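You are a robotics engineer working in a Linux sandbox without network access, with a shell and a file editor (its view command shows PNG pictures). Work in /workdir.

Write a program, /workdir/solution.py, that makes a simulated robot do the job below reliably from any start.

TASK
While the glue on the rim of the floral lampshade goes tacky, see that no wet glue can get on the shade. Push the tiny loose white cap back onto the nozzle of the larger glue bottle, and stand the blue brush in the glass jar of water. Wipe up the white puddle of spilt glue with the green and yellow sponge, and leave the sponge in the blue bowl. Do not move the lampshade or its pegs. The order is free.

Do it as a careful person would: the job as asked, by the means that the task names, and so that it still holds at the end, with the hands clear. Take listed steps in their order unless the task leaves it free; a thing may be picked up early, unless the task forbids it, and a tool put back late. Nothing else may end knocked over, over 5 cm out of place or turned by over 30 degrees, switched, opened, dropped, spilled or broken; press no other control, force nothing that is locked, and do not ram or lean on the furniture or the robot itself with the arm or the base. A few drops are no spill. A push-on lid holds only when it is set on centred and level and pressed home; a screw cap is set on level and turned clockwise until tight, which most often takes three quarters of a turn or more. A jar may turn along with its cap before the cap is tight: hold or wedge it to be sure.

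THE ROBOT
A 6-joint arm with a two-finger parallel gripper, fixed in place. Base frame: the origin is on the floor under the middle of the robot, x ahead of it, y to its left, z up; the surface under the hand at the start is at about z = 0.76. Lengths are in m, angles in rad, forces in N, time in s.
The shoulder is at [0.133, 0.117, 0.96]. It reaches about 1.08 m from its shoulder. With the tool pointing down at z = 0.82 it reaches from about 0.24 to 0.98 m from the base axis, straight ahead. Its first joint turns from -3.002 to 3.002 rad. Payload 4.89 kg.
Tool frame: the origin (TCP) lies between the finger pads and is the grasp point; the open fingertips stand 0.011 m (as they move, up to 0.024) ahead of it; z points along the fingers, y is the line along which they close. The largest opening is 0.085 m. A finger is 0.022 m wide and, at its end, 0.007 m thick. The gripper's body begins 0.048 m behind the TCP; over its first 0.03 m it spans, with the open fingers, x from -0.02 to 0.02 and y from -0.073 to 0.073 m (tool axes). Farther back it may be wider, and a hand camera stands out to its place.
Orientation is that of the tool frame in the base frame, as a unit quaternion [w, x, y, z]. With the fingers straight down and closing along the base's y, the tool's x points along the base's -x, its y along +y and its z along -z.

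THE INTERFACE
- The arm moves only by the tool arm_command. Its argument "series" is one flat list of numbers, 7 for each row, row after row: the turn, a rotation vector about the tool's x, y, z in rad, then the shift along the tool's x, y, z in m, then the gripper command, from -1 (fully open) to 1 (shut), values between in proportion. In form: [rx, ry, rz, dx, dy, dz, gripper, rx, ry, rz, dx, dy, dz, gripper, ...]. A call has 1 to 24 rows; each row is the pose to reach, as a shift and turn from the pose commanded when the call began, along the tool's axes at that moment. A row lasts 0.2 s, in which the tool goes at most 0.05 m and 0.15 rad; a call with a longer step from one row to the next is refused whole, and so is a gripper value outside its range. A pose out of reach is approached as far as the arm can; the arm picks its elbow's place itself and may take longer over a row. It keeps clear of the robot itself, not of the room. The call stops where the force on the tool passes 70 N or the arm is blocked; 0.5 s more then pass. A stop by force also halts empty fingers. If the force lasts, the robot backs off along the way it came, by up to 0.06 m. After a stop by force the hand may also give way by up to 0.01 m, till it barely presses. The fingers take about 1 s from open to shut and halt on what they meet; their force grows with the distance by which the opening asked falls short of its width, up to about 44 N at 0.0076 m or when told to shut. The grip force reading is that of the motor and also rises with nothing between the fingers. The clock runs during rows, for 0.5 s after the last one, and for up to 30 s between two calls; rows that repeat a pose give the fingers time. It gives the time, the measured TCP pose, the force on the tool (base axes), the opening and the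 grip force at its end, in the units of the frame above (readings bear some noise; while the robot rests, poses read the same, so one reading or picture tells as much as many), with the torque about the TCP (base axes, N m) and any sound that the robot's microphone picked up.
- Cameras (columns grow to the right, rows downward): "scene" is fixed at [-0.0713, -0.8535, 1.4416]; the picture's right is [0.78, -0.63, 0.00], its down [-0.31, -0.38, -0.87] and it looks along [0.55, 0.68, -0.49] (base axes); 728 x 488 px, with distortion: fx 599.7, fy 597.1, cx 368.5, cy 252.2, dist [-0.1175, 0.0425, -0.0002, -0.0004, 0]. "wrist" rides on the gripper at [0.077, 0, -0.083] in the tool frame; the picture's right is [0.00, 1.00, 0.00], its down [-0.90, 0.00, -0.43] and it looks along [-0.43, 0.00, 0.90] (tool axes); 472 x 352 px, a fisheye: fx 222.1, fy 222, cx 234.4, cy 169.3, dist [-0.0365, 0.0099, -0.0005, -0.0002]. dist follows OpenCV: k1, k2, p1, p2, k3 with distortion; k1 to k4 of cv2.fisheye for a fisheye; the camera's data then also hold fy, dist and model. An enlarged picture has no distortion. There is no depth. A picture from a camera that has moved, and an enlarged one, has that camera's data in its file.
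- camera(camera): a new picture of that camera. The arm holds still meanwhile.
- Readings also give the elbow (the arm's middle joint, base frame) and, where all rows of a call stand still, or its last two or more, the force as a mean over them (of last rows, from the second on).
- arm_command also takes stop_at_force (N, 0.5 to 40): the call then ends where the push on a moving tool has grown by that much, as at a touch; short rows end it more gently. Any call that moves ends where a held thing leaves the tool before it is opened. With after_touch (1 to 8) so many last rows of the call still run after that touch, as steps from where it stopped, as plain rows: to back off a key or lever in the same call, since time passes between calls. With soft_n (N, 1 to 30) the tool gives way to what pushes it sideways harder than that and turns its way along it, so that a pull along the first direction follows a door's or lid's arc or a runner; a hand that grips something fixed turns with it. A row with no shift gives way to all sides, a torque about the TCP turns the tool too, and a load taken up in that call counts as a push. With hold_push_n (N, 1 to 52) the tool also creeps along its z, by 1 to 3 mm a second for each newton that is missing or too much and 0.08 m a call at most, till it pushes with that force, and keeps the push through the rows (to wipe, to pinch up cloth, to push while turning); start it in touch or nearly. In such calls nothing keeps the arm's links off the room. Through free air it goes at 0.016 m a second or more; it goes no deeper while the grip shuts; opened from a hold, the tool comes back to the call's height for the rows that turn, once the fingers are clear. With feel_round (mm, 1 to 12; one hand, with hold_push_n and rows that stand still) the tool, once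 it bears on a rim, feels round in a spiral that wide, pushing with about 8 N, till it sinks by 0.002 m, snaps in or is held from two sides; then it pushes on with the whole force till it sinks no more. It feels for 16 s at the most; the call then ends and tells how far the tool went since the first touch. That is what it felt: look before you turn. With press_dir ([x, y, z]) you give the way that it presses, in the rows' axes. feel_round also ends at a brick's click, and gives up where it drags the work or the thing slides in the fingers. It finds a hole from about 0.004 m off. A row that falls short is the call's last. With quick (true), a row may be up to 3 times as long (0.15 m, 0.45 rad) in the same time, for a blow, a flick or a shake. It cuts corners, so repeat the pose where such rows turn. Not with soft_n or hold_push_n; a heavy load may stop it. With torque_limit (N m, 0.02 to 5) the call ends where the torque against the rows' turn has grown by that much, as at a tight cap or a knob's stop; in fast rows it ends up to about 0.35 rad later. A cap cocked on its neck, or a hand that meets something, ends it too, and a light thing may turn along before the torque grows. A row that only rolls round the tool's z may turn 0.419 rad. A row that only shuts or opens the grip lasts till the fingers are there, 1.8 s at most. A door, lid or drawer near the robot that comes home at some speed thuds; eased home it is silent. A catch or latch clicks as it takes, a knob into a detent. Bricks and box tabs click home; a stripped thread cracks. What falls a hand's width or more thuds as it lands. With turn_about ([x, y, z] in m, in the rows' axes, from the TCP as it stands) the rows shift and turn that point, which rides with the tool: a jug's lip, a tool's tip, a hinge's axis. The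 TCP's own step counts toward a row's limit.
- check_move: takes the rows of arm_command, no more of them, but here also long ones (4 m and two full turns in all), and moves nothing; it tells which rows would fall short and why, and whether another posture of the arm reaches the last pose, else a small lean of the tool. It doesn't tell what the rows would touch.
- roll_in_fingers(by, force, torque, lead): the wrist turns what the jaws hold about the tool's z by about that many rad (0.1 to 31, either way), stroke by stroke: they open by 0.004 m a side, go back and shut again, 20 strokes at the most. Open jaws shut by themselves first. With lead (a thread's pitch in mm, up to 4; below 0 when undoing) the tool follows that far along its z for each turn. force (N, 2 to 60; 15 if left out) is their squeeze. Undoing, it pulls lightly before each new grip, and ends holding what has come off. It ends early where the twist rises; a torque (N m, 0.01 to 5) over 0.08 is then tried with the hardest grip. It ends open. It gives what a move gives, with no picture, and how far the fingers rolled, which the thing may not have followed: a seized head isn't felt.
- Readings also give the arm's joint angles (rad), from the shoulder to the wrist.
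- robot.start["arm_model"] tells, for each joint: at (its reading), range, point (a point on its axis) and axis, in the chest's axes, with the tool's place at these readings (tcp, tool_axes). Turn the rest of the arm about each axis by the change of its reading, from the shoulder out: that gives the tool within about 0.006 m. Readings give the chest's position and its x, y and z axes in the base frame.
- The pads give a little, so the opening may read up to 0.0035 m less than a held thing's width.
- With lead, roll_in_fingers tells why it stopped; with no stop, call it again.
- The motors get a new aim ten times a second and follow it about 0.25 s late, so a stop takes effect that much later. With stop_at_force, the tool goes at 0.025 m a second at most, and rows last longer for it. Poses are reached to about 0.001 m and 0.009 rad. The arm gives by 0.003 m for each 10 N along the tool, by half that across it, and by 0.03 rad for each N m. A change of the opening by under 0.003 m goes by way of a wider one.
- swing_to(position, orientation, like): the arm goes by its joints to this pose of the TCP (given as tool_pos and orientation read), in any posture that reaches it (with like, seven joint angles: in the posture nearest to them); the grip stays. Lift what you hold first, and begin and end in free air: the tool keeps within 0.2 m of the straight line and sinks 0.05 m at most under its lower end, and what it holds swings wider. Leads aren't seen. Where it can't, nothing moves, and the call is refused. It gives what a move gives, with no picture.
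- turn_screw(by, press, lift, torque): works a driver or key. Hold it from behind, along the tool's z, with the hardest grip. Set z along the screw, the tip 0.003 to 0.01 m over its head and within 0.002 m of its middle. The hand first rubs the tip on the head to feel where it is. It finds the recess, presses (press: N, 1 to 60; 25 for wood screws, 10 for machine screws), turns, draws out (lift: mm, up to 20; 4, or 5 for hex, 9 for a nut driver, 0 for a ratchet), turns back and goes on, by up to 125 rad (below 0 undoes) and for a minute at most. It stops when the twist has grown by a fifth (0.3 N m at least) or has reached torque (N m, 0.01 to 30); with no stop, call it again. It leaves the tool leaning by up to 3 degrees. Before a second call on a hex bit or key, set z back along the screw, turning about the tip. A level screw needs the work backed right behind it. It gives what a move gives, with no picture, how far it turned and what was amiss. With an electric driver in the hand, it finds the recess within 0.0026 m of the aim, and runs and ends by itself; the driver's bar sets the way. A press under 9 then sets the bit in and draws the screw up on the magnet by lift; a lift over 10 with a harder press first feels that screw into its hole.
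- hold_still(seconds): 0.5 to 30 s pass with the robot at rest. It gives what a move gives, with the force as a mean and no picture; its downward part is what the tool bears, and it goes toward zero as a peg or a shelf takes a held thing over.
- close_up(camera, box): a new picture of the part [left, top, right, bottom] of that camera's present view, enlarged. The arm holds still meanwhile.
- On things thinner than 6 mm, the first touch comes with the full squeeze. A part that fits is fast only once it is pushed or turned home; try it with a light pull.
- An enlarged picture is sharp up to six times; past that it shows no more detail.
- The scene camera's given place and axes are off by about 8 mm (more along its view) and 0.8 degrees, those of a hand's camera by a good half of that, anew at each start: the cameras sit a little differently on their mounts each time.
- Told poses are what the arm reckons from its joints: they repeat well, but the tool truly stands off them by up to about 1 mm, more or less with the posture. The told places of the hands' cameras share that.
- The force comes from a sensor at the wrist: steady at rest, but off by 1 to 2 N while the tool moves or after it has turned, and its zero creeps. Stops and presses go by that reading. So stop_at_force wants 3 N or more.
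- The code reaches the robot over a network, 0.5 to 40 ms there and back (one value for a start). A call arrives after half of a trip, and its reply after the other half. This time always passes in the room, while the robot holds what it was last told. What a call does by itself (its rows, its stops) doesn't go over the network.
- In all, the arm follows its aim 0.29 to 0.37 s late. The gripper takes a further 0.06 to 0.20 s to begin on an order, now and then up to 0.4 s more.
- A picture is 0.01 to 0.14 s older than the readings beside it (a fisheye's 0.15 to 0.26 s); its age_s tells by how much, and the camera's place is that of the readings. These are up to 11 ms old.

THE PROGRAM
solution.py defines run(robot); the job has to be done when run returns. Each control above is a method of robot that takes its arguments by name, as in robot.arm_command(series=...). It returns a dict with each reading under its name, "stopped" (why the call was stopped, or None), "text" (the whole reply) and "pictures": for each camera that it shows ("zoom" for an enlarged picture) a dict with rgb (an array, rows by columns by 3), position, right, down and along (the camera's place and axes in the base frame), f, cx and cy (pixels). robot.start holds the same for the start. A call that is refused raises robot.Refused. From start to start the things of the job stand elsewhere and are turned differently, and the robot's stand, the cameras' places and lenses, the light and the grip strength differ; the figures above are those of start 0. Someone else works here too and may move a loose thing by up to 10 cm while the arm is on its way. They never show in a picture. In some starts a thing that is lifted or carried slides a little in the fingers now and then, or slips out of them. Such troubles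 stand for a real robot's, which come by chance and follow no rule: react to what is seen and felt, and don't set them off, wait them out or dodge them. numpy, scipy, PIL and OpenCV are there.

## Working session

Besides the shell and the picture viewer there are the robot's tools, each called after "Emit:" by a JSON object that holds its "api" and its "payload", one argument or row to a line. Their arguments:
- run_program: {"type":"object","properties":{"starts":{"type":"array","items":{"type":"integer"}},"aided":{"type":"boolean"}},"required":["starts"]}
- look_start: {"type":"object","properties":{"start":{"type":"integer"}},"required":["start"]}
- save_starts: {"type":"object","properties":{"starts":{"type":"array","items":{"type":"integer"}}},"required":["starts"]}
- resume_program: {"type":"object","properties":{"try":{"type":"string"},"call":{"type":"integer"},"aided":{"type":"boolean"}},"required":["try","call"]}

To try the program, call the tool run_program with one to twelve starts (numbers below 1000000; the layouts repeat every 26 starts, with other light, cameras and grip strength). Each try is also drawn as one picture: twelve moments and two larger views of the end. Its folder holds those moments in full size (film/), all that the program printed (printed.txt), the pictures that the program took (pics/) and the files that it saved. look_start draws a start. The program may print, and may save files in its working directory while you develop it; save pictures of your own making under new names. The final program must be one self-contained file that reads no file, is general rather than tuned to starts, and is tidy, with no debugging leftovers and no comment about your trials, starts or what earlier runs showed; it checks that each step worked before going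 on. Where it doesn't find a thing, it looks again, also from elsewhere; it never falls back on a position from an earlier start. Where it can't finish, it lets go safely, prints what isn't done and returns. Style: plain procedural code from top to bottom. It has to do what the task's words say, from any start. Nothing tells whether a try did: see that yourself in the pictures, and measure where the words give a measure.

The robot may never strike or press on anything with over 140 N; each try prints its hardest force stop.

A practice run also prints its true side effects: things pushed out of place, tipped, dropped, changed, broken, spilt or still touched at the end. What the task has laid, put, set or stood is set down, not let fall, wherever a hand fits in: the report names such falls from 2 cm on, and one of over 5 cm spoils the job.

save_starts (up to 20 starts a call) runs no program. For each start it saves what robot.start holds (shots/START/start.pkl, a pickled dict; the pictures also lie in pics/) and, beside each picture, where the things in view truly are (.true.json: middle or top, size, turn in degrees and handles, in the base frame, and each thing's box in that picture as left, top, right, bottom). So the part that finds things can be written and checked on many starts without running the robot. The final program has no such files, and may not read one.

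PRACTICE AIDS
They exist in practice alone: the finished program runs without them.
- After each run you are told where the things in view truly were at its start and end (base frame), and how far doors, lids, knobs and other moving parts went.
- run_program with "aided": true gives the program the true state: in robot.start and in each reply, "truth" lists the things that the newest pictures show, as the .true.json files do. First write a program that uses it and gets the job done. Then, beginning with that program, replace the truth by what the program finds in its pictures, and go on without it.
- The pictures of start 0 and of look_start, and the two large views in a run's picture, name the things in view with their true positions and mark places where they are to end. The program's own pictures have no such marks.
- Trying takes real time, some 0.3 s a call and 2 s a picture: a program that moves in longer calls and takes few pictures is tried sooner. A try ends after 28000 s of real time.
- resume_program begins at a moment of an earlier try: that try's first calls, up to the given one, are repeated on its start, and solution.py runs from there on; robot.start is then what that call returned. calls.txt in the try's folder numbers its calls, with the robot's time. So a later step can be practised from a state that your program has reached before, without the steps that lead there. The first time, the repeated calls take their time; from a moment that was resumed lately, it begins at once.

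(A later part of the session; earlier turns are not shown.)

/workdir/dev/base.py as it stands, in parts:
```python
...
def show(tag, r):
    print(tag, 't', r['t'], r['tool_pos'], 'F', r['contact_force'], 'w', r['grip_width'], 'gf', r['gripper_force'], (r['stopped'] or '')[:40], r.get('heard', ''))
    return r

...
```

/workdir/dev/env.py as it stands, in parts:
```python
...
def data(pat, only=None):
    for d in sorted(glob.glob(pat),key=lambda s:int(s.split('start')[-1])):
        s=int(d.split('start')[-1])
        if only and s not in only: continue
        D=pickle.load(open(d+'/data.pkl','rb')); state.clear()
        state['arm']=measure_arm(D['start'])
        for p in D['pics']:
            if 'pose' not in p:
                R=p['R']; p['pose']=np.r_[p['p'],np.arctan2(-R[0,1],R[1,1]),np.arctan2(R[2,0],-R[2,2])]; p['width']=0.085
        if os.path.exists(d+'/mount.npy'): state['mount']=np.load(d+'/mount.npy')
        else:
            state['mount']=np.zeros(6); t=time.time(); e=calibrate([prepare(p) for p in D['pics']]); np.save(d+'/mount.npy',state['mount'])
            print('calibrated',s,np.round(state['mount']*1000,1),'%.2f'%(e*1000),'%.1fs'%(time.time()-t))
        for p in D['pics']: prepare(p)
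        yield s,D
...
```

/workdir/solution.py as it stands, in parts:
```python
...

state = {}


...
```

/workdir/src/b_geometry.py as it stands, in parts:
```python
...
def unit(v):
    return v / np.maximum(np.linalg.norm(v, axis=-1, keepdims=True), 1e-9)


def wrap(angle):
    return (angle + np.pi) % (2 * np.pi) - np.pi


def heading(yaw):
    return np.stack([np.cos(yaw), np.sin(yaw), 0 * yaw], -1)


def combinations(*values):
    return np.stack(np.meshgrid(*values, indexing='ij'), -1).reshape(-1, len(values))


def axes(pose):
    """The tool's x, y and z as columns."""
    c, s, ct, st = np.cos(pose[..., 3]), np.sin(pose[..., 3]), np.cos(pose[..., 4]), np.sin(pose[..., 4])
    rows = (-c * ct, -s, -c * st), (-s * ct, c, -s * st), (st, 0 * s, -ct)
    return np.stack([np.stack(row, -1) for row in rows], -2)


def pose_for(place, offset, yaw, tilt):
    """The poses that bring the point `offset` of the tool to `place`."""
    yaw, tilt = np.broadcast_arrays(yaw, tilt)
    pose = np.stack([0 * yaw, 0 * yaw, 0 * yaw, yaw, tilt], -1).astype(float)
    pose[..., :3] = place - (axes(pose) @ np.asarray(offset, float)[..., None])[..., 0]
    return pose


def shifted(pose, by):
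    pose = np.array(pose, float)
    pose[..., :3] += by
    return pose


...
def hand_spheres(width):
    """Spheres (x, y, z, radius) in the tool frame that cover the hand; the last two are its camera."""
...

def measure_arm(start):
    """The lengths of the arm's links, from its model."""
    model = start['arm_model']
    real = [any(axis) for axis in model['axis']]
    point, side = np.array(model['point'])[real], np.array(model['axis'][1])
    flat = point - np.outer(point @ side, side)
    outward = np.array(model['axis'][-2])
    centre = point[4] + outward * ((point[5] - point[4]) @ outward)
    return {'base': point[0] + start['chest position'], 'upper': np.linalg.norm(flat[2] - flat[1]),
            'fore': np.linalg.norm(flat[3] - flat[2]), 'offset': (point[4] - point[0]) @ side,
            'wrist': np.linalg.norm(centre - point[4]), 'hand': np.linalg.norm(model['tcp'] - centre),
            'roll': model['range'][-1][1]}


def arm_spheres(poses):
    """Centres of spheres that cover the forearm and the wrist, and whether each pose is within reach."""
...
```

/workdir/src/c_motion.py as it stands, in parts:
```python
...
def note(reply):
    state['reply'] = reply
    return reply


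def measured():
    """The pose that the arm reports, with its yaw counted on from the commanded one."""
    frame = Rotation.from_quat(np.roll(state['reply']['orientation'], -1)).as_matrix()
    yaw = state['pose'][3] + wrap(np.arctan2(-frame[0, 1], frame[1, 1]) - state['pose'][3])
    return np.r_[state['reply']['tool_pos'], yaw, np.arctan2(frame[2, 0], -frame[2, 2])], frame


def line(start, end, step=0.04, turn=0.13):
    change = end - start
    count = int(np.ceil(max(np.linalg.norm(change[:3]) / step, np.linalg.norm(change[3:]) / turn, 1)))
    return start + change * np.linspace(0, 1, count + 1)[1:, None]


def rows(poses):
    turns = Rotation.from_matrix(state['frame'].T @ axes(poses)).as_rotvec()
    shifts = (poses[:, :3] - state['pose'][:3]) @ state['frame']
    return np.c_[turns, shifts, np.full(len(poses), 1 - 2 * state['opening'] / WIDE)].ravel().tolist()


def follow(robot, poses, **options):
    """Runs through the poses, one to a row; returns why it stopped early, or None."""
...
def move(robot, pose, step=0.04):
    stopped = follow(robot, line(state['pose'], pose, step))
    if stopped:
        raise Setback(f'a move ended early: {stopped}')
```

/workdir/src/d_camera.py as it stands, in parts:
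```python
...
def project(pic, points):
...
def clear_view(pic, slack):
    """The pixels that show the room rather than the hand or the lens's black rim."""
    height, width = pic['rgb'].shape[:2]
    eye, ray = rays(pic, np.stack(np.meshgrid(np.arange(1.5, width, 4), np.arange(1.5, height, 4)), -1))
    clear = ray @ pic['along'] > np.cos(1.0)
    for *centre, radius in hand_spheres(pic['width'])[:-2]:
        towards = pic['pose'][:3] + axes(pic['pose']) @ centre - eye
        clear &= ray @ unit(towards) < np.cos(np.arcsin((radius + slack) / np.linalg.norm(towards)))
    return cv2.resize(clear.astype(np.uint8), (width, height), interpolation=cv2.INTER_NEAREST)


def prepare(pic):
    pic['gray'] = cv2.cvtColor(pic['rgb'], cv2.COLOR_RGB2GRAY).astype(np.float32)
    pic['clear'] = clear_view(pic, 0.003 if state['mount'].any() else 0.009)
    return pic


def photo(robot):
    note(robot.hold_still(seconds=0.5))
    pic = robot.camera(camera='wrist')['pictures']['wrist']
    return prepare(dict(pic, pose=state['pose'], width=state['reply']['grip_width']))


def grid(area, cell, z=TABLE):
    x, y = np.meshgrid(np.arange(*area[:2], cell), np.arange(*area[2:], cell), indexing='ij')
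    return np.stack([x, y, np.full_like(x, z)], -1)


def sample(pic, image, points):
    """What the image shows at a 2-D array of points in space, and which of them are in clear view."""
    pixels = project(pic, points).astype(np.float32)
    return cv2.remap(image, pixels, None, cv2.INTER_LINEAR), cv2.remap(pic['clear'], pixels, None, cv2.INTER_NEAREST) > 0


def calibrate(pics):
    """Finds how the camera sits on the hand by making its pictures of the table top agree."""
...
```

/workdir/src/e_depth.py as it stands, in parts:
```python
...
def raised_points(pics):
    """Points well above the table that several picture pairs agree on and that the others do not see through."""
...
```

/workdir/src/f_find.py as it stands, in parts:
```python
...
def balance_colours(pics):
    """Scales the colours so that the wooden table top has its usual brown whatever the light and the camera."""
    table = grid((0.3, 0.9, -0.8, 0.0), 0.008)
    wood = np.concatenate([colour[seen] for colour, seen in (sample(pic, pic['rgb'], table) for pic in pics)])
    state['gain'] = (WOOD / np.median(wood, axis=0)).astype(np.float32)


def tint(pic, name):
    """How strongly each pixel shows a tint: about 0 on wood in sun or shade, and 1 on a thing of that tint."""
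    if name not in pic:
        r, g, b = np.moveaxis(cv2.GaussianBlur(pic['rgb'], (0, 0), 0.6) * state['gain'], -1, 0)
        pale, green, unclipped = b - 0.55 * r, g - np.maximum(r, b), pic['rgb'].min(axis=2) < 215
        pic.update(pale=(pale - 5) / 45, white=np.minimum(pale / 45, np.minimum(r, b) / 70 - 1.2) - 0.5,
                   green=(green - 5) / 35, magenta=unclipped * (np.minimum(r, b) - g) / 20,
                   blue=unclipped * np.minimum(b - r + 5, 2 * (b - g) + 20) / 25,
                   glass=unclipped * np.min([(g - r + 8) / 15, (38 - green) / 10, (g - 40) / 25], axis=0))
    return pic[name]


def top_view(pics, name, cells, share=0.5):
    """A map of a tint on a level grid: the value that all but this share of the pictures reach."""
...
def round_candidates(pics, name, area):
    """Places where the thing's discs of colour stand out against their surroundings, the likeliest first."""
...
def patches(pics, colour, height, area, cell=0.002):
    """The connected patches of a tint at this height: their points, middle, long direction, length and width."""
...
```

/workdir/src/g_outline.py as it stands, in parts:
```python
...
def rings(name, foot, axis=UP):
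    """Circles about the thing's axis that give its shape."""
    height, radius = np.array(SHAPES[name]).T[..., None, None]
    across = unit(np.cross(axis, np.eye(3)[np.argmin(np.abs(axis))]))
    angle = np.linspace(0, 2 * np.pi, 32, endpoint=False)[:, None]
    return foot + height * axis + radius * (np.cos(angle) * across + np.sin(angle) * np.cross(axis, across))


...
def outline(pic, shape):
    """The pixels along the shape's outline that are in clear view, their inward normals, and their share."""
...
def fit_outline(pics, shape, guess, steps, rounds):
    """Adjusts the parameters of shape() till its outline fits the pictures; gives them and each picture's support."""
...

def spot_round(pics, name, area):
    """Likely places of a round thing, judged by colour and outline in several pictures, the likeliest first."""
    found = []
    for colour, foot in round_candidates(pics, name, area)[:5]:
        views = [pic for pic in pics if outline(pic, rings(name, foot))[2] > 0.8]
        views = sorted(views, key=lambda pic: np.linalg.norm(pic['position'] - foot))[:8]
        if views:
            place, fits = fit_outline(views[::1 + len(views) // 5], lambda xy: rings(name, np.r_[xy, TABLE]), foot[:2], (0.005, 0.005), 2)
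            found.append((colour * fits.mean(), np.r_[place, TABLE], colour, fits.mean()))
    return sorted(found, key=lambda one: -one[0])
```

View /workdir/dev/m.png

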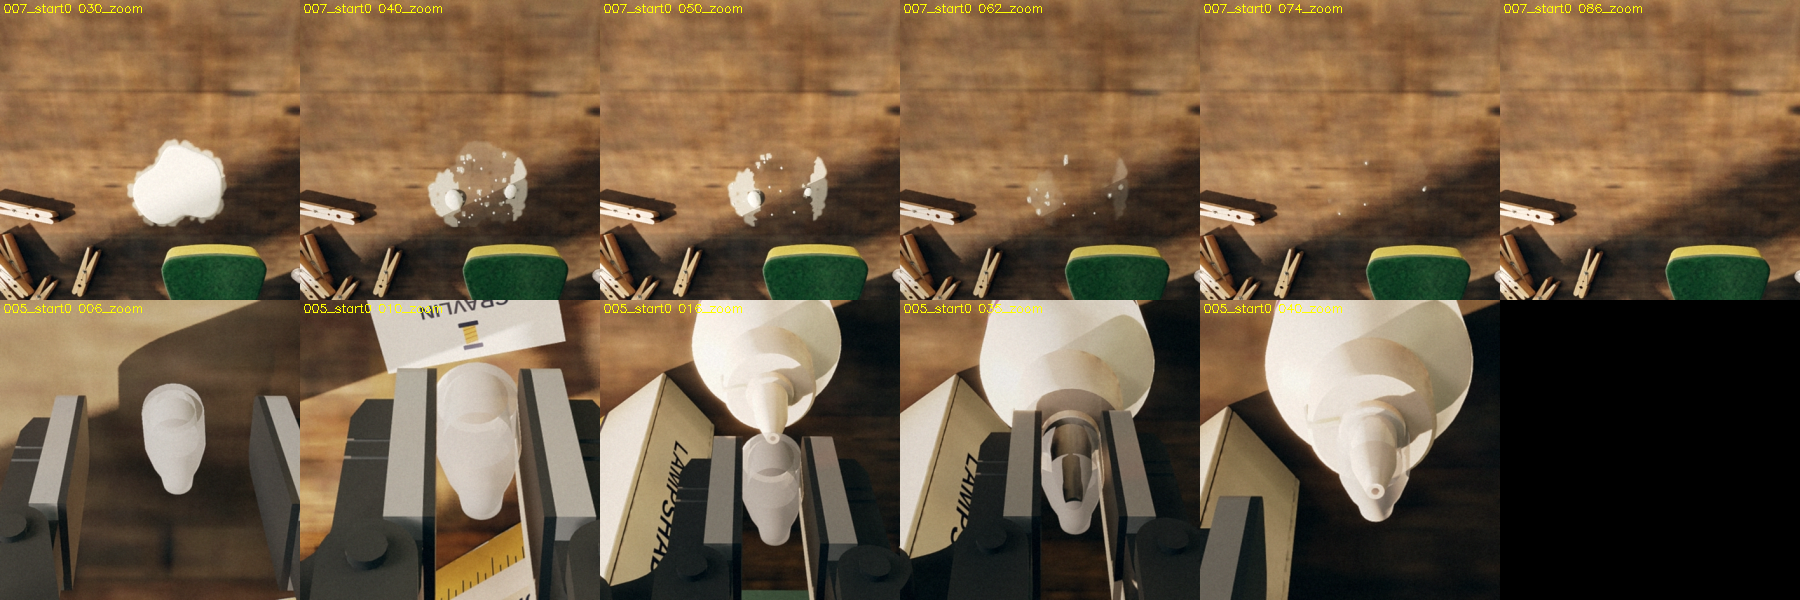

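```bash
cd /workdir; cat > src/a_head.py <<'EOF'
"""Clears wet glue away from a lampshade: wipes up the puddle, caps the bottle and stands the brush in water.

A pose is (x, y, z, yaw, tilt): the fingers point down at tilt 0, and a positive tilt raises the hand camera.
A thing is known by its foot ('at') and its axis; the brush's foot is the tip of its bristles.
"""
import cv2
import numpy as np
from scipy import ndimage
from scipy.optimize import least_squares, minimize
from scipy.spatial import cKDTree
from scipy.spatial.transform import Rotation

TABLE = 0.76
AREA = (0.12, 1.12, -1.05, 0.25)
WOOD = np.array([130, 102, 68])
UP = np.array([0.0, 0.0, 1.0])
WIDE = 0.085
EYE = np.array([0.077, 0.0, -0.083])
YAWS = np.radians(np.arange(-270, 181, 15))

# The hand's stops on its round over the table: x, y, yaw, tilt.
ROUND = [(0.60, -0.17, 0.0, 0.0), (0.56, -0.10, 0.4, -0.8), (0.40, -0.14, 0.0, 0.0), (0.38, -0.38, 0.0, 0.0),
         (0.36, -0.66, 0.0, 0.0), (0.55, -0.58, 0.0, 0.0), (0.62, -0.52, -0.4, -0.5), (0.68, -0.36, 0.0, -0.5),
         (0.76, -0.22, -0.5, -0.5), (0.77, -0.08, -1.0, -0.3), (0.68, -0.16, 0.7, -0.8), (0.69, -0.39, -0.4, 0.0),
         (0.56, -0.36, 1.2, 0.0), (0.50, -0.46, -1.9, 0.0)]

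# Profiles of the round things: height above the foot, radius.
SHAPES = {'bowl': [(0, 0.045), (0.025, 0.060), (0.046, 0.068)],
          'jar': [(0, 0.033), (0.075, 0.033), (0.090, 0.030)],
          'bottle': [(0, 0.026), (0.120, 0.026), (0.136, 0.013), (0.138, 0.014), (0.153, 0.014), (0.154, 0.007),
                     (0.160, 0.006), (0.181, 0.002)],
          'cap': [(0, 0.0075), (0.014, 0.0072), (0.025, 0.0035), (0.029, 0.002)],
          'brush': [(0, 0.0065), (0.045, 0.006), (0.050, 0.004), (0.130, 0.004), (0.185, 0.0028)]}

# Discs of colour by which round things are spotted: tint, height, radius, weight.
DISCS = {'bowl': [('blue', 0.044, 0.066, 0.4), ('pale', 0.044, 0.066, 0.6)],
         'jar': [('glass', 0.005, 0.032, 0.5), ('glass', 0.085, 0.032, 0.5)],
         'bottle': [('pale', 0.120, 0.025, 0.3), ('pale', 0.150, 0.014, 0.3), ('magenta', 0.060, 0.026, 0.2),
                    ('pale', 0.005, 0.026, 0.2)],
         'cap': [('pale', 0.008, 0.007, 0.5), ('pale', 0.014, 0.007, 0.5)]}

state = {}
things = {}


class Setback(Exception):
    """A step did not work; the message says which."""


EOF
python3 - <<'EOF'
s=open('/workdir/src/d_camera.py').read()
s=s.replace("""    for *centre, radius in hand_spheres(pic['width'])[:-2]:
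""","""    for *centre, radius in pic['hand']:
""")
s=s.replace("""    return prepare(dict(pic, pose=state['pose'], width=state['reply']['grip_width']))
""","""    hand = np.vstack([hand_spheres(state['reply']['grip_width'])[:-2], load_spheres()])
    return prepare(dict(pic, pose=measured()[0], hand=hand))


def enlarge(robot, pic, points, margin):
    \"\"\"A close-up of the part of the picture that shows these points.\"\"\"
    pixels = project(pic, np.reshape(points, (-1, 3)))
    size = np.array(pic['rgb'].shape[1::-1])
    border = margin * pic['f'] / np.linalg.norm(np.reshape(points, (-1, 3)).mean(0) - pic['position'])
    half = np.clip(np.ptp(pixels, axis=0).max() / 2 + border, 30, 130)
    middle = np.clip((pixels.min(0) + pixels.max(0)) / 2, half + 1, size - half - 1)
    zoom = robot.close_up(camera='wrist', box=np.r_[middle - half, middle + half].tolist())['pictures']['zoom']
    return prepare(dict(zoom, pose=pic['pose'], hand=pic['hand']))
""")
s=s.replace("""def sample(pic, image, points):""","""def around(point, reach):
    return point[0] - reach, point[0] + reach, point[1] - reach, point[1] + reach


def sample(pic, image, points):""")
open('/workdir/src/d_camera.py','w').write(s)

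s=open('/workdir/src/b_geometry.py').read()
s=s.replace('''def measure_arm(start):''','''def load_spheres():
    """Spheres in the tool frame that cover what the hand holds."""
    held = state['held']
    if not held:
        return np.zeros((0, 4))
    if held['name'] == 'sponge':
        return combinations((-0.03, -0.01, 0.01, 0.03), (-0.015, 0.015), (0.016,), (0.018,))
    height, radius = np.array(SHAPES[held['name']]).T
    steps = np.arange(0.004, height[-1], 0.007)
    return np.c_[held['at'] + np.outer(steps, held['axis']), np.interp(steps, height, radius)]


def measure_arm(start):''')
open('/workdir/src/b_geometry.py','w').write(s)

s=open('/workdir/src/f_find.py').read()
s=s.replace("""                   glass=unclipped""","""                   gaudy=np.abs(g - 0.55 * r - 0.45 * b) / 50,
                   glass=unclipped""")
open('/workdir/src/f_find.py','w').write(s)

s=open('/workdir/src/g_outline.py').read()
s=s[:s.index('def spot_round')]
open('/workdir/src/g_outline.py','w').write(s)

s=open('/workdir/src/c_motion.py').read()
s+='''def touch(robot, pose, force, step=0.004):
    """Goes slowly towards the pose; tells whether it met something with this force on the way."""
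    stopped = follow(robot, line(state['pose'], pose, step), stop_at_force=force)
    if stopped and 'force' not in stopped:
        raise Setback(f'a move ended early: {stopped}')
    return bool(stopped)


def set_fingers(robot, opening):
    """Opens or shuts the fingers; gives the width at which they came to rest."""
    if opening != state['opening']:
        state['opening'] = opening
        follow(robot, state['pose'][None])
    return state['reply']['grip_width']


'''
open('/workdir/src/c_motion.py','w').write(s)

s=open('/workdir/dev/env.py').read()
s=s.replace("state.clear()","state.clear(); things.clear(); state['held']=None")
s=s.replace("""        if os.path.exists(d+'/mount.npy')""","""            if 'hand' not in p: p['hand']=hand_spheres(p['width'])[:-2]
        if 'mount' in D: state['mount']=D['mount']
        elif os.path.exists(d+'/mount.npy')""")
open('/workdir/dev/env.py','w').write(s)
EOF
cat > src/h_spot.py <<'EOF'
# ---------------------------------------------------------------- where each thing is

def spot_round(pics, name, area):
    """Likely places of a round thing, judged by colour and outline in several pictures."""
    for colour, foot in round_candidates(pics, name, area)[:5]:
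        views = [pic for pic in pics if outline(pic, rings(name, foot))[2] > 0.7]
        views = sorted(views, key=lambda pic: np.linalg.norm(pic['position'] - foot))[:8]
        if views:
            place, fits = fit_outline(views[::1 + len(views) // 5], lambda xy: rings(name, np.r_[xy, TABLE]),
                                      foot[:2], (0.005, 0.005), 2)
            yield {'at': np.r_[place, TABLE], 'axis': UP, 'score': colour * fits.mean() ** 2}


def spot_sponge(pics, area):
    for patch in patches(pics, 'green', 0.032, area):
        misfit = abs(patch['length'] - 0.091) + abs(patch['width'] - 0.062)
        if misfit < 0.035 and patch['area'] > 0.75 * patch['length'] * patch['width']:
            yield {'at': patch['at'], 'axis': heading(patch['yaw']), 'score': -misfit}


def spot_brush(pics, area):
    """The blue handle is a thin line; the bristles are at the end where a pale stretch carries it on."""
    for patch in patches(pics, 'blue', 0.005, area):
        if 0.06 < patch['length'] < 0.17 and patch['area'] < 0.016 * patch['length']:
            middle = patch['points'].mean(0)
            axis = np.linalg.svd(patch['points'] - middle, full_matrices=False)[2][0]
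            for way in (axis, -axis):
                along = np.arange(-0.19, 0.16, 0.002)
                strip = middle + along[:, None, None] * way + np.array([-0.003, 0, 0.003])[:, None] * np.cross(UP, way)
                pale, blue = (top_view(pics, colour, strip).max(1) for colour in ('pale', 'blue'))
                fits = [(pale[i:i + 24] - blue[i:i + 24]).mean() + blue[i + 26:i + 90].mean() - 0.3 * pale[i - 6:i].mean()
                        for i in range(6, len(along) - 90)]
                yield {'at': middle + along[6 + np.argmax(fits)] * way, 'axis': way, 'score': max(fits)}


def spot_puddle(pics, area):
    """The puddle is flat and white like paper, but has no straight sides."""
    for patch in patches(pics, 'white', 0.0, area):
        filled = patch['area'] / (patch['length'] * patch['width'])
        if 0.002 < patch['area'] < 0.014 and patch['length'] < 2 * patch['width'] and 0.55 < filled < 0.88:
            if not np.any(np.linalg.norm(state['raised'][:, :2] - patch['at'][:2], axis=1) < 0.03):
                yield {'at': patch['at'], 'glue': patch['points'], 'score': patch['area']}


def spot(pics, name, area=AREA):
    """Where the pictures suggest that the thing is, the likeliest place first."""
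    if name in DISCS:
        found = spot_round(pics, name, area)
    else:
        found = {'sponge': spot_sponge, 'brush': spot_brush, 'puddle': spot_puddle}[name](pics, area)
    return sorted(found, key=lambda thing: -thing['score'])


def surface(name):
    """Points on the thing where it is thought to be."""
    thing = things[name]
    if name == 'puddle':
        return thing['glue']
    if name == 'sponge':
        block = combinations(np.linspace(-0.045, 0.045, 12), np.linspace(-0.03, 0.03, 8), (0.008, 0.02, 0.032))
        return thing['at'] + block @ np.array([thing['axis'], np.cross(UP, thing['axis']), UP])
    shape = rings(name, thing['at'], thing['axis'])
    bands = [np.linspace(a, b, 2 + int(np.abs(b - a).max() / 0.008)) for a, b in zip(shape, shape[1:])]
    return np.concatenate(bands).reshape(-1, 3)


def lying(name, values):
    """A thing on its side, from its middle's x and y and its yaw."""
    x, y, yaw = values
    length = SHAPES[name][-1][0]
    return {'at': np.array([x, y, TABLE + RESTS[name]]) - length / 2 * heading(yaw), 'axis': heading(yaw)}


def standing(name, values):
    return {'at': np.r_[values, TABLE], 'axis': UP}


def refine(zooms, name):
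    """Fits the thing to close-ups of it; keeps the result and says so if it fits them all."""
    thing = things[name]
    if name == 'sponge':
        found = spot(zooms, name, around(thing['at'], 0.1))
        thing.update(*found[:1])
        return bool(found)
    middle = thing['at'] + SHAPES[name][-1][0] / 2 * thing['axis']
    tries = [(standing, middle[:2], (0.004, 0.004))]
    if thing['axis'][2] < 0.5:
        tries = [(lying, np.r_[middle[:2], np.arctan2(thing['axis'][1], thing['axis'][0])], (0.004, 0.004, 0.05))]
    for posture, guess, steps in tries:
        values, fits = fit_outline(zooms, lambda v: rings(name, *posture(name, v).values()), guess, steps, 5)
        state['fits'] = fits
        if fits.min() > GOOD_FIT[name]:
            thing.update(posture(name, values))
            return True
    return False


EOF
cat > src/i_plan.py <<'EOF'
# ---------------------------------------------------------------- keeping clear

def map_obstacles(pics):
    """Keeps what stands on the table apart from the things of the job: tall things as columns, low ones as clutter."""
    known = cKDTree(np.concatenate([surface(name) for name in things]))
    points = state['raised'][state['raised'][:, 2] > TABLE + 0.035]
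    points = points[known.query(points)[0] > 0.018]
    points = points[cKDTree(points).query(points, 16)[0][:, -1] < 0.014]
    columns, which = np.unique(np.round(points[:, :2] / 0.006), axis=0, return_inverse=True)
    tops = ndimage.maximum(points[:, 2], which.ravel(), np.arange(len(columns)))
    state['fixed'] = np.array([(*xy * 0.006, z) for xy, top in zip(columns, tops) for z in np.arange(top, TABLE, -0.012)])
    cells = grid(AREA, 0.003, TABLE + 0.008)
    low = cells[np.maximum(top_view(pics, 'pale', cells, 0.2), top_view(pics, 'gaudy', cells, 0.2)) > 0.5]
    state['clutter'] = cKDTree(low[cKDTree(known.data[:, :2]).query(low[:, :2])[0] > 0.012])


def clearance(poses, spheres, skip=(), down=False):
    """The smallest gap round the arm and the tool's spheres at each pose, or -1 where the pose is out of reach.

    With `down`, the fingers and their load are meant to come close to the table.
    """
    links, reached = arm_spheres(poses)
    gaps = np.full(len(poses), -1.0)
    poses, links = poses[reached], links[reached]
    centres = np.concatenate([poses[:, None, :3] + spheres[:, :3] @ np.swapaxes(axes(poses), 1, 2), links], axis=1)
    radii = np.r_[spheres[:, 3], np.full(links.shape[1], 0.058)]
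    solid = cKDTree(np.vstack([state['fixed']] + [surface(name) for name in things if name not in ('puddle', *skip)]))
    gap = np.minimum(solid.query(centres, distance_upper_bound=0.09)[0] - radii, 0.03)
    low = centres[..., 2] < TABLE + 0.05
    gap[low] = np.minimum(gap, 0.012 - radii)[low] * 0 + gap[low]
    soft = np.full(gap.shape, 1.0)
    soft[low] = state['clutter'].query(centres[low], distance_upper_bound=0.05)[0]
    gap = np.minimum(gap, np.maximum(soft - radii, 0) + 0.01)
    front = down & (np.r_[spheres[:, 2], np.full(links.shape[1], -1)] > -0.03)
    gaps[reached] = np.minimum(gap, centres[..., 2] - radii - TABLE + front).min(axis=1)
    return gaps


def tool_spheres():
    return np.vstack([hand_spheres(max(state['opening'], state['reply']['grip_width'])), load_spheres()])


def route(goal):
    """The shortest clear way to the pose: straight, or up, across and down. None if there is none."""
    start, spheres = state['pose'], tool_spheres()
    ways = [[start, goal]]
    for height, first, second in combinations(np.arange(max(start[2], goal[2]), 1.3, 0.03), (0, 0.12), (0, 0.12)):
        over = [np.r_[pose[:2] * (1 - pull), height, pose[3:]] for pose, pull in ((start, first), (goal, second))]
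        ways.append([start, *over, goal])
    ends = clearance(np.array([start, goal]), spheres) - 0.003
    for way in sorted(ways, key=lambda way: np.linalg.norm(np.diff(way, axis=0)[:, :3], axis=1).sum()):
        path = np.concatenate([line(a, b, 0.015, 0.08) for a, b in zip(way, way[1:])])
        away = [np.linalg.norm((path - end) * (1, 1, 0, 0.1, 0.1), axis=1) for end in (start, goal)]
        needed = np.clip(np.minimum(ends[0] + 0.2 * away[0], ends[1] + 0.2 * away[1]), -0.1, 0.024)
        if np.all(clearance(path, spheres) >= needed):
            return np.concatenate([line(a, b) for a, b in zip(way, way[1:])])
    return None


def travel(robot, goal):
    path = route(goal)
    stopped = 'there is no clear way' if path is None else follow(robot, path)
    if stopped:
        raise Setback(f'a move ended early: {stopped}')


def rate(poses, spheres, skip, lift):
    """A cost for each pose that the hand is to come down onto from `lift` above: low where there is room."""
    gaps = clearance(poses, spheres, skip, down=True)
    return np.where((gaps > 0.002) & arm_spheres(shifted(poses, lift * UP))[1], 200 * (0.025 - np.minimum(gaps, 0.025)), np.inf)


def choose(robot, poses, costs, lift):
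    """The cheapest of the poses that the arm can really get to, by way of the place `lift` above it."""
    costs = costs + 0.3 * np.abs(poses[:, 3] - state['pose'][3])
    for best in np.argsort(costs)[:12]:
        path = route(shifted(poses[best], lift * UP)) if np.isfinite(costs[best]) else None
        if path is not None:
            checked = np.vstack([path[::1 + len(path) // 21], path[-1], poses[best]])
            if 'would fall short' not in robot.check_move(series=rows(checked)):
                return poses[best]
    raise Setback('there is no room for the hand')


EOF
sed -i '/gap\[low\] = np.minimum(gap, 0.012/d' src/i_plan.py
cat > src/j_look.py <<'EOF'
# ---------------------------------------------------------------- looking

def look_over_table(robot):
    """Takes a pair of pictures at each stop of a round high above the table."""
    pics = []
    for x, y, yaw, tilt in ROUND:
        stop = np.array([x, y, 1.16, yaw, tilt])
        pair = [shifted(stop, side * axes(stop)[:, 1]) for side in (-0.025, 0.025)]
        for pose in sorted(pair, key=lambda pose: np.linalg.norm(pose[:3] - state['pose'][:3])):
            if 'fixed' not in state:
                move(robot, pose)
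            elif clearance(pose[None], tool_spheres())[0] > 0.02:
                travel(robot, pose)
            else:
                continue
            pics.append(photo(robot))
    return pics


def look_at(robot, name, point, distance, earlier=()):
    """Takes a picture of the point from a free place with a clear line of sight, and from a new side."""
    sideways = 0.09 if state['held'] and state['held']['name'] == 'sponge' else 0.04
    offset = np.array([sideways, 0, distance - 0.083])
    poses = pose_for(point, offset, *combinations(YAWS, (0.0, -0.35, -0.7)).T)
    sight = np.c_[np.linspace(EYE, offset, 12)[1:-1], np.full(10, -0.002)]
    costs = rate(poses, np.vstack([tool_spheres(), sight]), [name], 0) + np.abs(poses[:, 4] + 0.35)
    for pic in earlier:
        costs += 3 * np.exp(-wrap(poses[:, 3] - pic['pose'][3]) ** 2)
    travel(robot, choose(robot, poses, costs, 0))
    return photo(robot)


def measure(robot, name):
    """Looks closely at the thing from two sides; tells whether it is where it was thought to be."""
    zooms = []
    for _ in range(2):
        points = surface(name)
        pic = look_at(robot, name, np.r_[points.mean(0)[:2], points[:, 2].max() - 0.02], 0.24, zooms)
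        zooms.append(enlarge(robot, pic, points, 0.025))
    return refine(zooms, name)


def search(robot, name):
    """Looks for a thing round the place where it was last, then all over the table."""
    last = things.get(name)
    for near in [True] * bool(last) + [False]:
        pics = []
        for _ in range(3 * near):
            pics.append(look_at(robot, name, np.r_[last['at'][:2], TABLE + 0.05], 0.36, pics))
        for guess in spot(pics or look_over_table(robot), name, around(last['at'], 0.22) if near else AREA)[:3]:
            things[name] = guess
            if name == 'puddle' or measure(robot, name):
                return
    things.pop(name, None)
    raise Setback(f'the {name} was not found')


def hover_over(robot, name, plan, lift):
    """Hovers `lift` above the planned pose until a fresh picture of the thing bears the plan out; gives that pose."""
    seen = False
    for _ in range(6):
        pose = plan(robot, lift)
        hover = shifted(pose, lift * UP)
        settled = seen and np.linalg.norm((hover - state['pose']) * (1, 1, 1, 0.1, 0.1)) < 0.015
        travel(robot, hover)
        if settled:
            return pose
        seen = refine([enlarge(robot, photo(robot), surface(name), 0.025)], name)
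        if not seen:
            search(robot, name)
    raise Setback(f'the {name} could not be made out from close by')


EOF
cat > src/k_jobs.py <<'EOF'
# ---------------------------------------------------------------- taking and letting go

def branches(yaw, period):
    """All the yaws that look the same as this one."""
    yaws = yaw + period * np.arange(-6, 7)
    return yaws[(yaws > YAWS[0]) & (yaws < YAWS[-1])]


def in_hand(thing, pose):
    """The thing's foot and axis in the tool frame, once the fingers have centred it."""
    frame = axes(pose)
    return {'at': ((thing['at'] - pose[..., :3])[..., None, :] @ frame)[..., 0, :] * (1, 0, 1),
            'axis': unit(thing['axis'] @ frame * (1, 0, 1))}


def upright_poses(held, place):
    """The poses that hold a thing upright with its foot at this place."""
    return pose_for(place, held['at'], YAWS, np.arctan2(held['axis'][0], -held['axis'][2]))


def close_on(robot, name, opening, least, most):
    """Grips the thing and checks by the width that it is between the fingers."""
    width = set_fingers(robot, opening)
    if not least < width < most:
        raise Setback(f'the fingers missed the {name}')
    state['held'] = dict(in_hand(things.pop(name), measured()[0]), name=name)


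def let_go(robot, opening):
    set_fingers(robot, opening)
    state['held'] = None


# ---------------------------------------------------------------- the puddle

def plan_sponge_grasp(robot, lift):
    sponge = things['sponge']
    poses = pose_for(sponge['at'] + 0.032 * UP, (0, 0, 0), branches(np.arctan2(*sponge['axis'][1::-1]), np.pi), 0.0)
    return choose(robot, poses, rate(poses, hand_spheres(WIDE), ['sponge'], lift), lift)


def take_sponge(robot):
    set_fingers(robot, WIDE)
    pose = hover_over(robot, 'sponge', plan_sponge_grasp, 0.10)
    move(robot, shifted(pose, 0.03 * UP))
    if touch(robot, pose, 6, 0.005):
        raise Setback('the fingers met something on their way down round the sponge')
    close_on(robot, 'sponge', 0.045, 0.0456, 0.055)
    move(robot, shifted(pose, 0.06 * UP))


def plan_wiping(robot, glue):
    """A loop of poses that rubs the sponge over as much of the glue as there is room for."""
    middle, loops, costs = np.r_[glue[:, :2].mean(0), TABLE + 0.031], [], []
    spots = combinations(np.arange(-0.072, 0.073, 0.008), np.arange(-0.072, 0.073, 0.008), (0,))
    for yaw in YAWS[::2]:
        frame = axes(np.array([0, 0, 0, yaw, 0]))
        local = ((glue - middle) @ frame)[:, :2]
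        centre, half = (local.max(0) + local.min(0)) / 2, np.maximum(np.ptp(local, axis=0) / 2 - (0.032, 0.010), (0.004, 0.02))
        corners = centre + half * np.array([(0, 0), (1, -1), (1, 1), (-1, 1), (-1, -1), (0, 0)])
        wanted = np.concatenate([np.linspace(a, b, 12) for a, b in zip(corners, corners[1:])])
        gaps = clearance(pose_for(middle + spots @ frame.T, (0, 0, 0), np.full(len(spots), yaw), 0.0), tool_spheres(), down=True)
        free = gaps > 0.008
        if free.any():
            apart, nearest = cKDTree(spots[free, :2]).query(wanted)
            path = np.where(apart[:, None] < 0.006, wanted, spots[free, :2][nearest])
            missed = cKDTree(path / (0.04, 0.024)).query(local / (0.04, 0.024), p=np.inf)[0] > 1
            loops.append(pose_for(middle + path @ frame[:, :2].T, (0, 0, 0), np.full(len(path), yaw), 0.0))
            costs.append(60 * missed.mean() - 100 * min(gaps[free][nearest].min(), 0.025))
    if not loops:
        raise Setback('there is no room for the sponge at the puddle')
    first = choose(robot, np.array([loop[0] for loop in loops]), np.array(costs), 0.05)
    return next(loop for loop in loops if np.array_equal(loop[0], first))


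def rub(robot, glue, times):
    """Sets the sponge on the glue, lets it soak, and rubs it round slowly under a light push."""
    loop = plan_wiping(robot, glue)
    travel(robot, shifted(loop[0], 0.05 * UP))
    move(robot, shifted(loop[0], 0.028 * UP))
    if not touch(robot, shifted(loop[0], -0.006 * UP), 3):
        raise Setback('the sponge did not meet the table')
    loop[:, 2] = max(state['pose'][2] - 0.006, TABLE + 0.026)
    move(robot, loop[0], 0.002)
    note(robot.hold_still(seconds=4))
    lengths = np.r_[0, np.cumsum(np.linalg.norm(np.diff(loop, axis=0), axis=1))]
    even = np.column_stack([np.interp(np.arange(0, lengths[-1], 0.004), lengths, part) for part in loop.T])
    stopped = follow(robot, np.tile(even, (times, 1)))
    if stopped:
        raise Setback(f'the wiping ended early: {stopped}')
    move(robot, shifted(state['pose'], 0.06 * UP), 0.02)


def glue_left(robot):
    """The pale specks and smears on the wood where the puddle was."""
    puddle = things['puddle']
    zoom = enlarge(robot, look_at(robot, 'puddle', puddle['at'], 0.28), puddle['glue'], 0.035)
    cells = grid(around(puddle['at'], 0.11), 0.001)
    pale, seen = sample(zoom, tint(zoom, 'pale'), cells)
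    near = cKDTree(puddle['glue']).query(cells, distance_upper_bound=0.03)[0] < 0.025
    near &= seen & (state['clutter'].query(cells, distance_upper_bound=0.02)[0] > 0.015)
    return cells[near & (cv2.GaussianBlur(pale, (0, 0), 0.8) > np.percentile(pale[near], 30) + 0.3)]


def plan_sponge_release(robot, lift):
    poses = pose_for(things['bowl']['at'] + 0.036 * UP, (0, 0, 0), YAWS, 0.0)
    return choose(robot, poses, rate(poses, hand_spheres(0.07), ['bowl'], lift), lift)


def wipe_puddle(robot):
    take_sponge(robot)
    if not state.get('wiped'):
        rub(robot, things['puddle']['glue'], 3)
        for _ in range(4):
            glue = glue_left(robot)
            if len(glue) < 6:
                break
            rub(robot, glue, 2)
        state['wiped'] = True
    pose = hover_over(robot, 'bowl', plan_sponge_release, 0.075)
    move(robot, shifted(pose, 0.045 * UP))
    touch(robot, shifted(pose, -0.006 * UP), 3, 0.005)
    let_go(robot, 0.07)
    move(robot, shifted(pose, 0.08 * UP))


# ---------------------------------------------------------------- the cap and the brush

def destination(name):
    """Where the foot of the cap or of the brush is to end, and the thing that takes it."""
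    holder, height = ('bottle', 0.159) if name == 'cap' else ('jar', 0.005)
    return things[holder]['at'] + height * UP, holder


def plan_pinch(robot, name, lift):
    """A grasp of the cap or the brush that leaves room for the hand both here and where the thing is to go."""
    thing, (place, holder) = things[name], destination(name)
    if thing['axis'][2] > 0.5:
        yaw, tilt, along = combinations(YAWS, np.radians(np.arange(-30, 31, 10)), (0,)).T
        bite, floor, costs = np.array([0, 0, 0.018]), 0.003, 3 * np.abs(tilt)
    else:
        yaws = branches(np.arctan2(*thing['axis'][1::-1]), np.pi)
        yaw, tilt, along = combinations(yaws, np.radians([-50, -40, -30, -20, 10, 20, 30, 40, 50]), PINCHED_AT[name]).T
        bite, floor = np.outer(np.sign(tilt), (-0.009, 0, 0)) + (0, 0, 0.022), 0.001
        costs = 2 * np.abs(tilt - 0.7) + 30 * np.abs(along - PINCHED_AT[name][0])
    poses = pose_for(thing['at'] + np.outer(along, thing['axis']), bite, yaw, tilt)
    poses[:, 2] = TABLE + floor + 0.024 * np.cos(tilt) + 0.011 * np.abs(np.sin(tilt))
    costs += rate(poses, hand_spheres(state['opening']), [name], lift)
    later = {}
    for i in np.flatnonzero(np.isfinite(costs)):
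        held = in_hand(thing, poses[i])
        kind = tuple(np.round(np.r_[held['at'], held['axis']], 3))
        if kind not in later:
            ends = upright_poses(held, place)
            room = rate(ends, hand_spheres(0.03), [name] + [holder] * (name == 'cap'), RAISED_BY[name])
            later[kind] = room.min() if abs(ends[0, 4]) < 1.45 else np.inf
        costs[i] += later[kind]
    return choose(robot, poses, costs, lift)


def pinch(robot, name, least, most):
    set_fingers(robot, 0.036)
    pose = hover_over(robot, name, lambda robot, lift: plan_pinch(robot, name, lift), 0.07)
    upright = things[name]['axis'][2] > 0.5
    move(robot, shifted(pose, (0.03 if upright else 0.014) * UP))
    if touch(robot, shifted(pose, (0 if upright else -0.005) * UP), 4, 0.004 if upright else 0.002):
        if state['pose'][2] > pose[2] + 0.003:
            raise Setback(f'the fingers met something on their way down round the {name}')
        pose[2] = state['pose'][2] + 0.001
    move(robot, pose)
    close_on(robot, name, 0.0, least, most)
    move(robot, shifted(pose, 0.06 * UP), 0.03)


def plan_delivery(robot, lift):
    held = state['held']
    place, holder = destination(held['name'])
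    poses = upright_poses(held, place)
    return choose(robot, poses, rate(poses, hand_spheres(0.03), [holder] * (holder == 'bottle'), lift), lift)


def cap_bottle(robot):
    if not measure(robot, 'bottle'):
        search(robot, 'bottle')
    pinch(robot, 'cap', 0.011, 0.018)
    pose = hover_over(robot, 'bottle', plan_delivery, RAISED_BY['cap'])
    move(robot, shifted(pose, 0.028 * UP))
    note(robot.hold_still(seconds=0.5))
    pose = shifted(pose, (state['pose'] - measured()[0])[:3] * (1, 1, 0))
    move(robot, shifted(pose, 0.028 * UP))
    state['heard'] = ''
    if touch(robot, shifted(pose, -0.004 * UP), 4, 0.002) and state['pose'][2] > pose[2] + 0.008:
        raise Setback('the cap met the nozzle off centre')
    touch(robot, shifted(pose, -0.014 * UP), 22, 0.001)
    move(robot, shifted(pose, 0.0 * UP))
    let_go(robot, 0.03)
    move(robot, shifted(pose, 0.06 * UP))
    if 'snap' not in state['heard']:
        raise Setback('the cap did not snap home')


def stand_brush(robot):
    pinch(robot, 'brush', 0.004, 0.011)
    pose = hover_over(robot, 'jar', plan_delivery, RAISED_BY['brush'])
    move(robot, shifted(pose, 0.025 * UP), 0.015)
    if touch(robot, shifted(pose, -0.006 * UP), 3, 0.002):
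        move(robot, shifted(state['pose'], 0.001 * UP))
    let_go(robot, 0.03)
    move(robot, shifted(state['pose'], -0.07 * axes(pose)[:, 2]), 0.02)


def run(robot):
    state.update(arm=measure_arm(robot.start), reply=robot.start, pose=np.zeros(5), opening=WIDE, heard='',
                 mount=np.zeros(6), held=None)
    state['pose'], state['frame'] = measured()
    move(robot, np.r_[state['pose'][:2], 1.16, 0, 0])
    pics = look_over_table(robot)
    calibrate(pics)
    pics = [prepare(pic) for pic in pics]
    balance_colours(pics)
    state['raised'] = raised_points(pics)
    for name in ('bottle', 'jar', 'bowl', 'sponge', 'brush', 'cap', 'puddle'):
        for guess in spot(pics, name)[:1]:
            things[name] = guess
    map_obstacles(pics)
    for job in (wipe_puddle, cap_bottle, stand_brush):
        try:
            job(robot)
        except Setback as setback:
            print(job.__name__, setback)
            let_go(robot, 0.06)
            move(robot, shifted(state['pose'], 0.08 * UP))
EOF
python3 - <<'EOF'
s=open('/workdir/src/a_head.py').read()
s=s.replace("state = {}\n","""GOOD_FIT = {'bowl': 0.45, 'jar': 0.35, 'bottle': 0.35, 'cap': 0.5, 'brush': 0.45}
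RESTS = {'cap': 0.0075, 'brush': 0.004}
PINCHED_AT = {'cap': (0.008,), 'brush': (0.128, 0.115, 0.142)}
RAISED_BY = {'cap': 0.045, 'brush': 0.11}

state = {}
""")
open('/workdir/src/a_head.py','w').write(s)
EOF
cat > dev/t7.py <<'EOF'
exec(open('dev/env.py').read())
import itertools
for s,d in itertools.chain(data('runs/013_*'),data('runs/012_*',[10,12,20,24,28,43])):
    P=d['pics']; T=d['truth']; balance_colours(P); t=time.time()
    state['raised']=raised_points(P) if len(P)>20 else np.zeros((0,3))
    b=T['glue brush']; tip=np.array(b['centre'])+0.0925*heading(np.radians(b['yaw']))
    B=spot(P,'brush'); Sp=spot(P,'sponge'); Pu=spot(P,'puddle')
    print(s,'brush',[(round(x['score'],2),round(np.linalg.norm(x['at']-tip)*1000)) for x in B],'sponge',[(round(x['score'],3),round(np.linalg.norm((x['at']-T['sponge']['centre'])[:2])*1000)) for x in Sp],'puddle',[(np.round(x['at'][:2],3).tolist(),round(x['score'],4)) for x in Pu],'%.1f'%(time.time()-t))
EOF
python3 dev/t7.py
```

```text
1 brush [(np.float32(1.86), 2), (np.float32(1.38), 228), (np.float32(0.57), 938), (np.float32(0.4), 1138)] sponge [(-0.001, 1)] puddle [([0.595, -0.604], 0.0063), ([0.602, 0.192], 0.0036), ([0.812, -0.444], 0.0034)] 11.0
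4 brush [(np.float32(1.54), 2), (np.float32(1.39), 284)] sponge [(-0.005, 1)] puddle [([0.596, -0.655], 0.0063), ([0.604, 0.141], 0.0038), ([1.031, -0.824], 0.0027), ([0.146, 0.213], 0.0026)] 6.8
5 brush [(np.float32(1.86), 3), (np.float32(1.14), 200)] sponge [(-0.005, 1)] puddle [([0.647, -0.555], 0.0061), ([0.142, 0.216], 0.002)] 6.8
8 brush [(np.float32(1.96), 4), (np.float32(1.02), 229)] sponge [(-0.005, 1)] puddle [([0.645, -0.604], 0.0063), ([0.651, 0.191], 0.0038), ([0.861, -0.444], 0.0035)] 6.6
25 brush [(np.float32(1.81), 1), (np.float32(1.06), 228)] sponge [(-0.006, 1)] puddle [([0.645, -0.654], 0.0063), ([0.652, 0.142], 0.0037)] 7.2
48 brush [(np.float32(1.98), 4), (np.float32(1.14), 298)] sponge [(-0.005, 1)] puddle [([0.596, -0.605], 0.0063), ([0.603, 0.189], 0.0037), ([0.813, -0.446], 0.003), ([0.142, 0.213], 0.0023)] 7.2
10 brush [(np.float32(1.72), 4), (np.float32(1.07), 238)] sponge [(-0.005, 2)] puddle [([0.595, -0.654], 0.0066), ([0.602, 0.143], 0.004)] 2.0
12 brush [(np.float32(1.97), 2), (np.float32(1.13), 225)] sponge [(-0.007, 1)] puddle [([0.596, -0.604], 0.0065), ([0.602, 0.191], 0.0038), ([0.811, -0.445], 0.0035), ([0.142, 0.216], 0.0021)] 1.9
20 brush [(np.float32(1.97), 3), (np.float32(1.06), 229), (np.float32(0.77), 297), (np.float32(0.74), 187)] sponge [(-0.007, 2)] puddle [([0.595, -0.604], 0.0065), ([0.604, 0.191], 0.004), ([0.143, 0.215], 0.0022)] 1.9
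24 brush [(np.float32(1.9), 3), (np.float32(1.19), 207)] sponge [(-0.003, 1)] puddle [([0.545, -0.654], 0.0066), ([0.553, 0.141], 0.0041), ([0.142, 0.215], 0.002)] 1.9
28 brush [(np.float32(1.49), 1), (np.float32(1.07), 282)] sponge [(-0.005, 1)] puddle [([0.644, -0.655], 0.0065), ([0.652, 0.141], 0.0039)] 2.0
43 brush [(np.float32(1.93), 1), (np.float32(1.08), 227)] sponge [(-0.003, 1)] puddle [([0.645, -0.555], 0.006)] 2.2
```

```bash
cd /workdir; python3 - <<'EOF'
s=open('/workdir/src/h_spot.py').read()
a=s.index("def spot_brush"); b=s.index("def spot_puddle")
s=s[:a]+'''def spot_brush(pics, area):
    """The blue handle is a thin line; the bristles are at the end where a thin pale stretch carries it on."""
    along, across = np.arange(-0.17, 0.17, 0.002), np.array([-0.003, 0, 0.003, -0.017, 0.017])
    for patch in patches(pics, 'blue', 0.005, area):
        if 0.06 < patch['length'] < 0.17 and patch['area'] < 0.016 * patch['length']:
            middle = patch['points'].mean(0)
            axis = np.linalg.svd(patch['points'] - middle, full_matrices=False)[2][0]
            for way in (axis, -axis):
                strip = middle + along[:, None, None] * way + across[:, None] * np.cross(UP, way)
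                pale, blue = top_view(pics, 'pale', strip), top_view(pics, 'blue', strip)[:, :3].max(1)
                head = pale[:, :3].max(1) - pale[:, 3:].mean(1) - blue
                fits = [head[i:i + 24].mean() + blue[i + 26:i + 90].mean() for i in range(len(along) - 90)]
                if max(fits) > 1:
                    yield {'at': middle + along[np.argmax(fits)] * way, 'axis': way, 'score': max(fits)}


'''+s[b:]
s=s.replace('''        filled = patch['area'] / (patch['length'] * patch['width'])
        if 0.002 < patch['area'] < 0.014 and patch['length'] < 2 * patch['width'] and 0.55 < filled < 0.88:
''','''        hull = cv2.contourArea(cv2.convexHull(patch['points'][:, :2].astype(np.float32)))
        square = hull / (patch['length'] - 0.002) / (patch['width'] - 0.002)
        if 0.002 < patch['area'] < 0.014 and patch['length'] < 2 * patch['width'] and square < 0.88:
''')
open('/workdir/src/h_spot.py','w').write(s)
EOF
python3 dev/t7.py | sed 's/np.float32//g'
cat > dev/hooks.py <<'EOF'


# ======================= development hooks (not part of the final program)
import pickle as _pickle, time as _time, traceback as _tb
_TN = {'bowl': 'water bowl', 'jar': 'brush jar', 'bottle': 'large glue bottle', 'cap': 'nozzle cap', 'sponge': 'sponge', 'brush': 'glue brush'}
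_D = {'truth': {}, 'records': [], 'pics': [], 'last': {}, 'inhand': None}
_LOG = open('log.txt', 'w')
def _log(*a):
    print('%6.1f' % state['reply'].get('t', 0), *a, file=_LOG, flush=True)
def _r(v, k=1000): return np.round(np.asarray(v, float) * k, 1).tolist()
def _slim(p): return {k: v for k, v in p.items() if k in ('position', 'right', 'down', 'along', 'f', 'cx', 'cy', 'fy', 'dist', 'model', 'rgb', 'pose', 'hand')}
class _Robot:
    def __init__(s, r): s._r = r; s.start = r.start; s.Refused = r.Refused; s.n = 0
    def __getattr__(s, n):
        f = getattr(s._r, n)
        def g(**k):
            r = f(**k); s.n += 1
            if n == 'arm_command':
                _log('  #%d rows %d' % (s.n, len(k['series']) // 7), r['tool_pos'], 'F', r['contact_force'], 'w', r['grip_width'], 'gf', r['gripper_force'], (r['stopped'] or '')[:150], r.get('heard') or '')
            for t in r.get('truth') or []:
                _D['truth'][t['name']] = t
                c = np.array(t['centre']); held = state.get('held')
                if held and _TN[held['name']] == t['name']:
                    if 'tool_pos' in r and n == 'hold_still':
                        R = Rotation.from_quat(np.roll(r['orientation'], -1)).as_matrix()
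                        _log('    in hand', t['name'], _r(R.T @ (c - r['tool_pos'])), 'tilt', t.get('tilt'), 'yaw', t.get('yaw'))
                    _D['last'].pop(t['name'], None); continue
                if t['name'] in _TN.values() or t['name'] in ('tucking tool', 'double-sided tape roll', 'floral lampshade', 'lampshade kit box'):
                    o = _D['last'].get(t['name'])
                    if o is None or np.linalg.norm(o - c) > 0.0025:
                        if o is not None: _log('    MOVED', t['name'], o.tolist(), '->', t['centre'], 'yaw', t.get('yaw'), 'tilt', t.get('tilt'), 'call', s.n, n)
                        _D['last'][t['name']] = c
            return r
        return g
def _err(name):
    t = _D['truth'].get(_TN.get(name)); th = things.get(name)
    if not t or not th: return ''
    mid = th['at'] + (SHAPES[name][-1][0] / 2 * th['axis'] if name in ('cap', 'brush') else 0)
    return 'err %s' % _r((mid - t['centre'])[:2])
_refine = refine
def refine(zooms, name, *a, **k):
    before = dict(things[name]); state['fits'] = None; t = _time.process_time()
    ok = _refine(zooms, name, *a, **k)
    _log('refine', name, len(zooms), ok, None if state['fits'] is None else np.round(state['fits'], 2), _err(name), 'pose', np.round(state['pose'], 2).tolist(), 'cpu %.1f' % (_time.process_time() - t))
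    _D['records'].append(dict(name=name, zooms=[_slim(z) for z in zooms], before=before, after=dict(things[name]), ok=ok, truth=dict(_D['truth']), held=state['held'] and dict(state['held'])))
    return ok
def _wrap(fn, show=None):
    f = globals()[fn]
    def g(*a, **k):
        t = _time.process_time()
        _log('>', fn, *[x for x in a if isinstance(x, (str, int, float))])
        r = f(*a, **k)
        if show: _log('<', fn, show(r), 'cpu %.1f' % (_time.process_time() - t))
        return r
    globals()[fn] = g
for _f in ('search', 'measure', 'rub', 'wipe_puddle', 'cap_bottle', 'stand_brush', 'close_on', 'let_go'): _wrap(_f)
_wrap('glue_left', len)
_wrap('choose', lambda p: '%s gap %s' % (np.round(p, 3).tolist(), ''))
_wrap('calibrate', lambda e: '%s res %.2f' % (_r(state['mount']), e * 1000))
_map = map_obstacles
def map_obstacles(pics):
    _map(pics); _D['pics'] = [_slim(p) for p in pics]; _D['truth0'] = dict(_D['truth'])
    _log('things', {n: (round(float(t['score']), 2), _err(n)) for n, t in things.items()})
_run = run
def run(robot):
    try:
        _run(_Robot(robot))
    except Exception:
        print(_tb.format_exc()[-600:]); _log(_tb.format_exc())
    _pickle.dump(dict(start=robot.start, pics=_D['pics'], truth=_D.get('truth0'), records=_D['records'], mount=state['mount'], gain=state.get('gain')), open('data.pkl', 'wb'))
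EOF
cat > dev/build.sh <<'EOF'
#!/bin/bash
# dev/build.sh [final]
cd /workdir
cat src/*.py > solution.py
[ "$1" = final ] || cat dev/hooks.py >> solution.py
python3 -m py_compile solution.py && wc -l solution.py
EOF
chmod +x dev/build.sh; dev/build.sh
```

```text
1056 solution.pyTraceback (most recent call last):
  File "/workdir/dev/t7.py", line 7, in <module>
    B=spot(P,'brush'); Sp=spot(P,'sponge'); Pu=spot(P,'puddle')
                                               ~~~~^^^^^^^^^^^^
  File "/workdir/src/h_spot.py", line 53, in spot
    return sorted(found, key=lambda thing: -thing['score'])
  File "/workdir/src/h_spot.py", line 41, in spot_puddle
    square = hull / (patch['length'] - 0.002) / (patch['width'] - 0.002)
             ~~~~~~~~~~~~~~~~~~~~~~~~~~~~~~~~~^~~~~~~~~~~~~~~~~~~~~~~~~~
ZeroDivisionError: float division by zero
```

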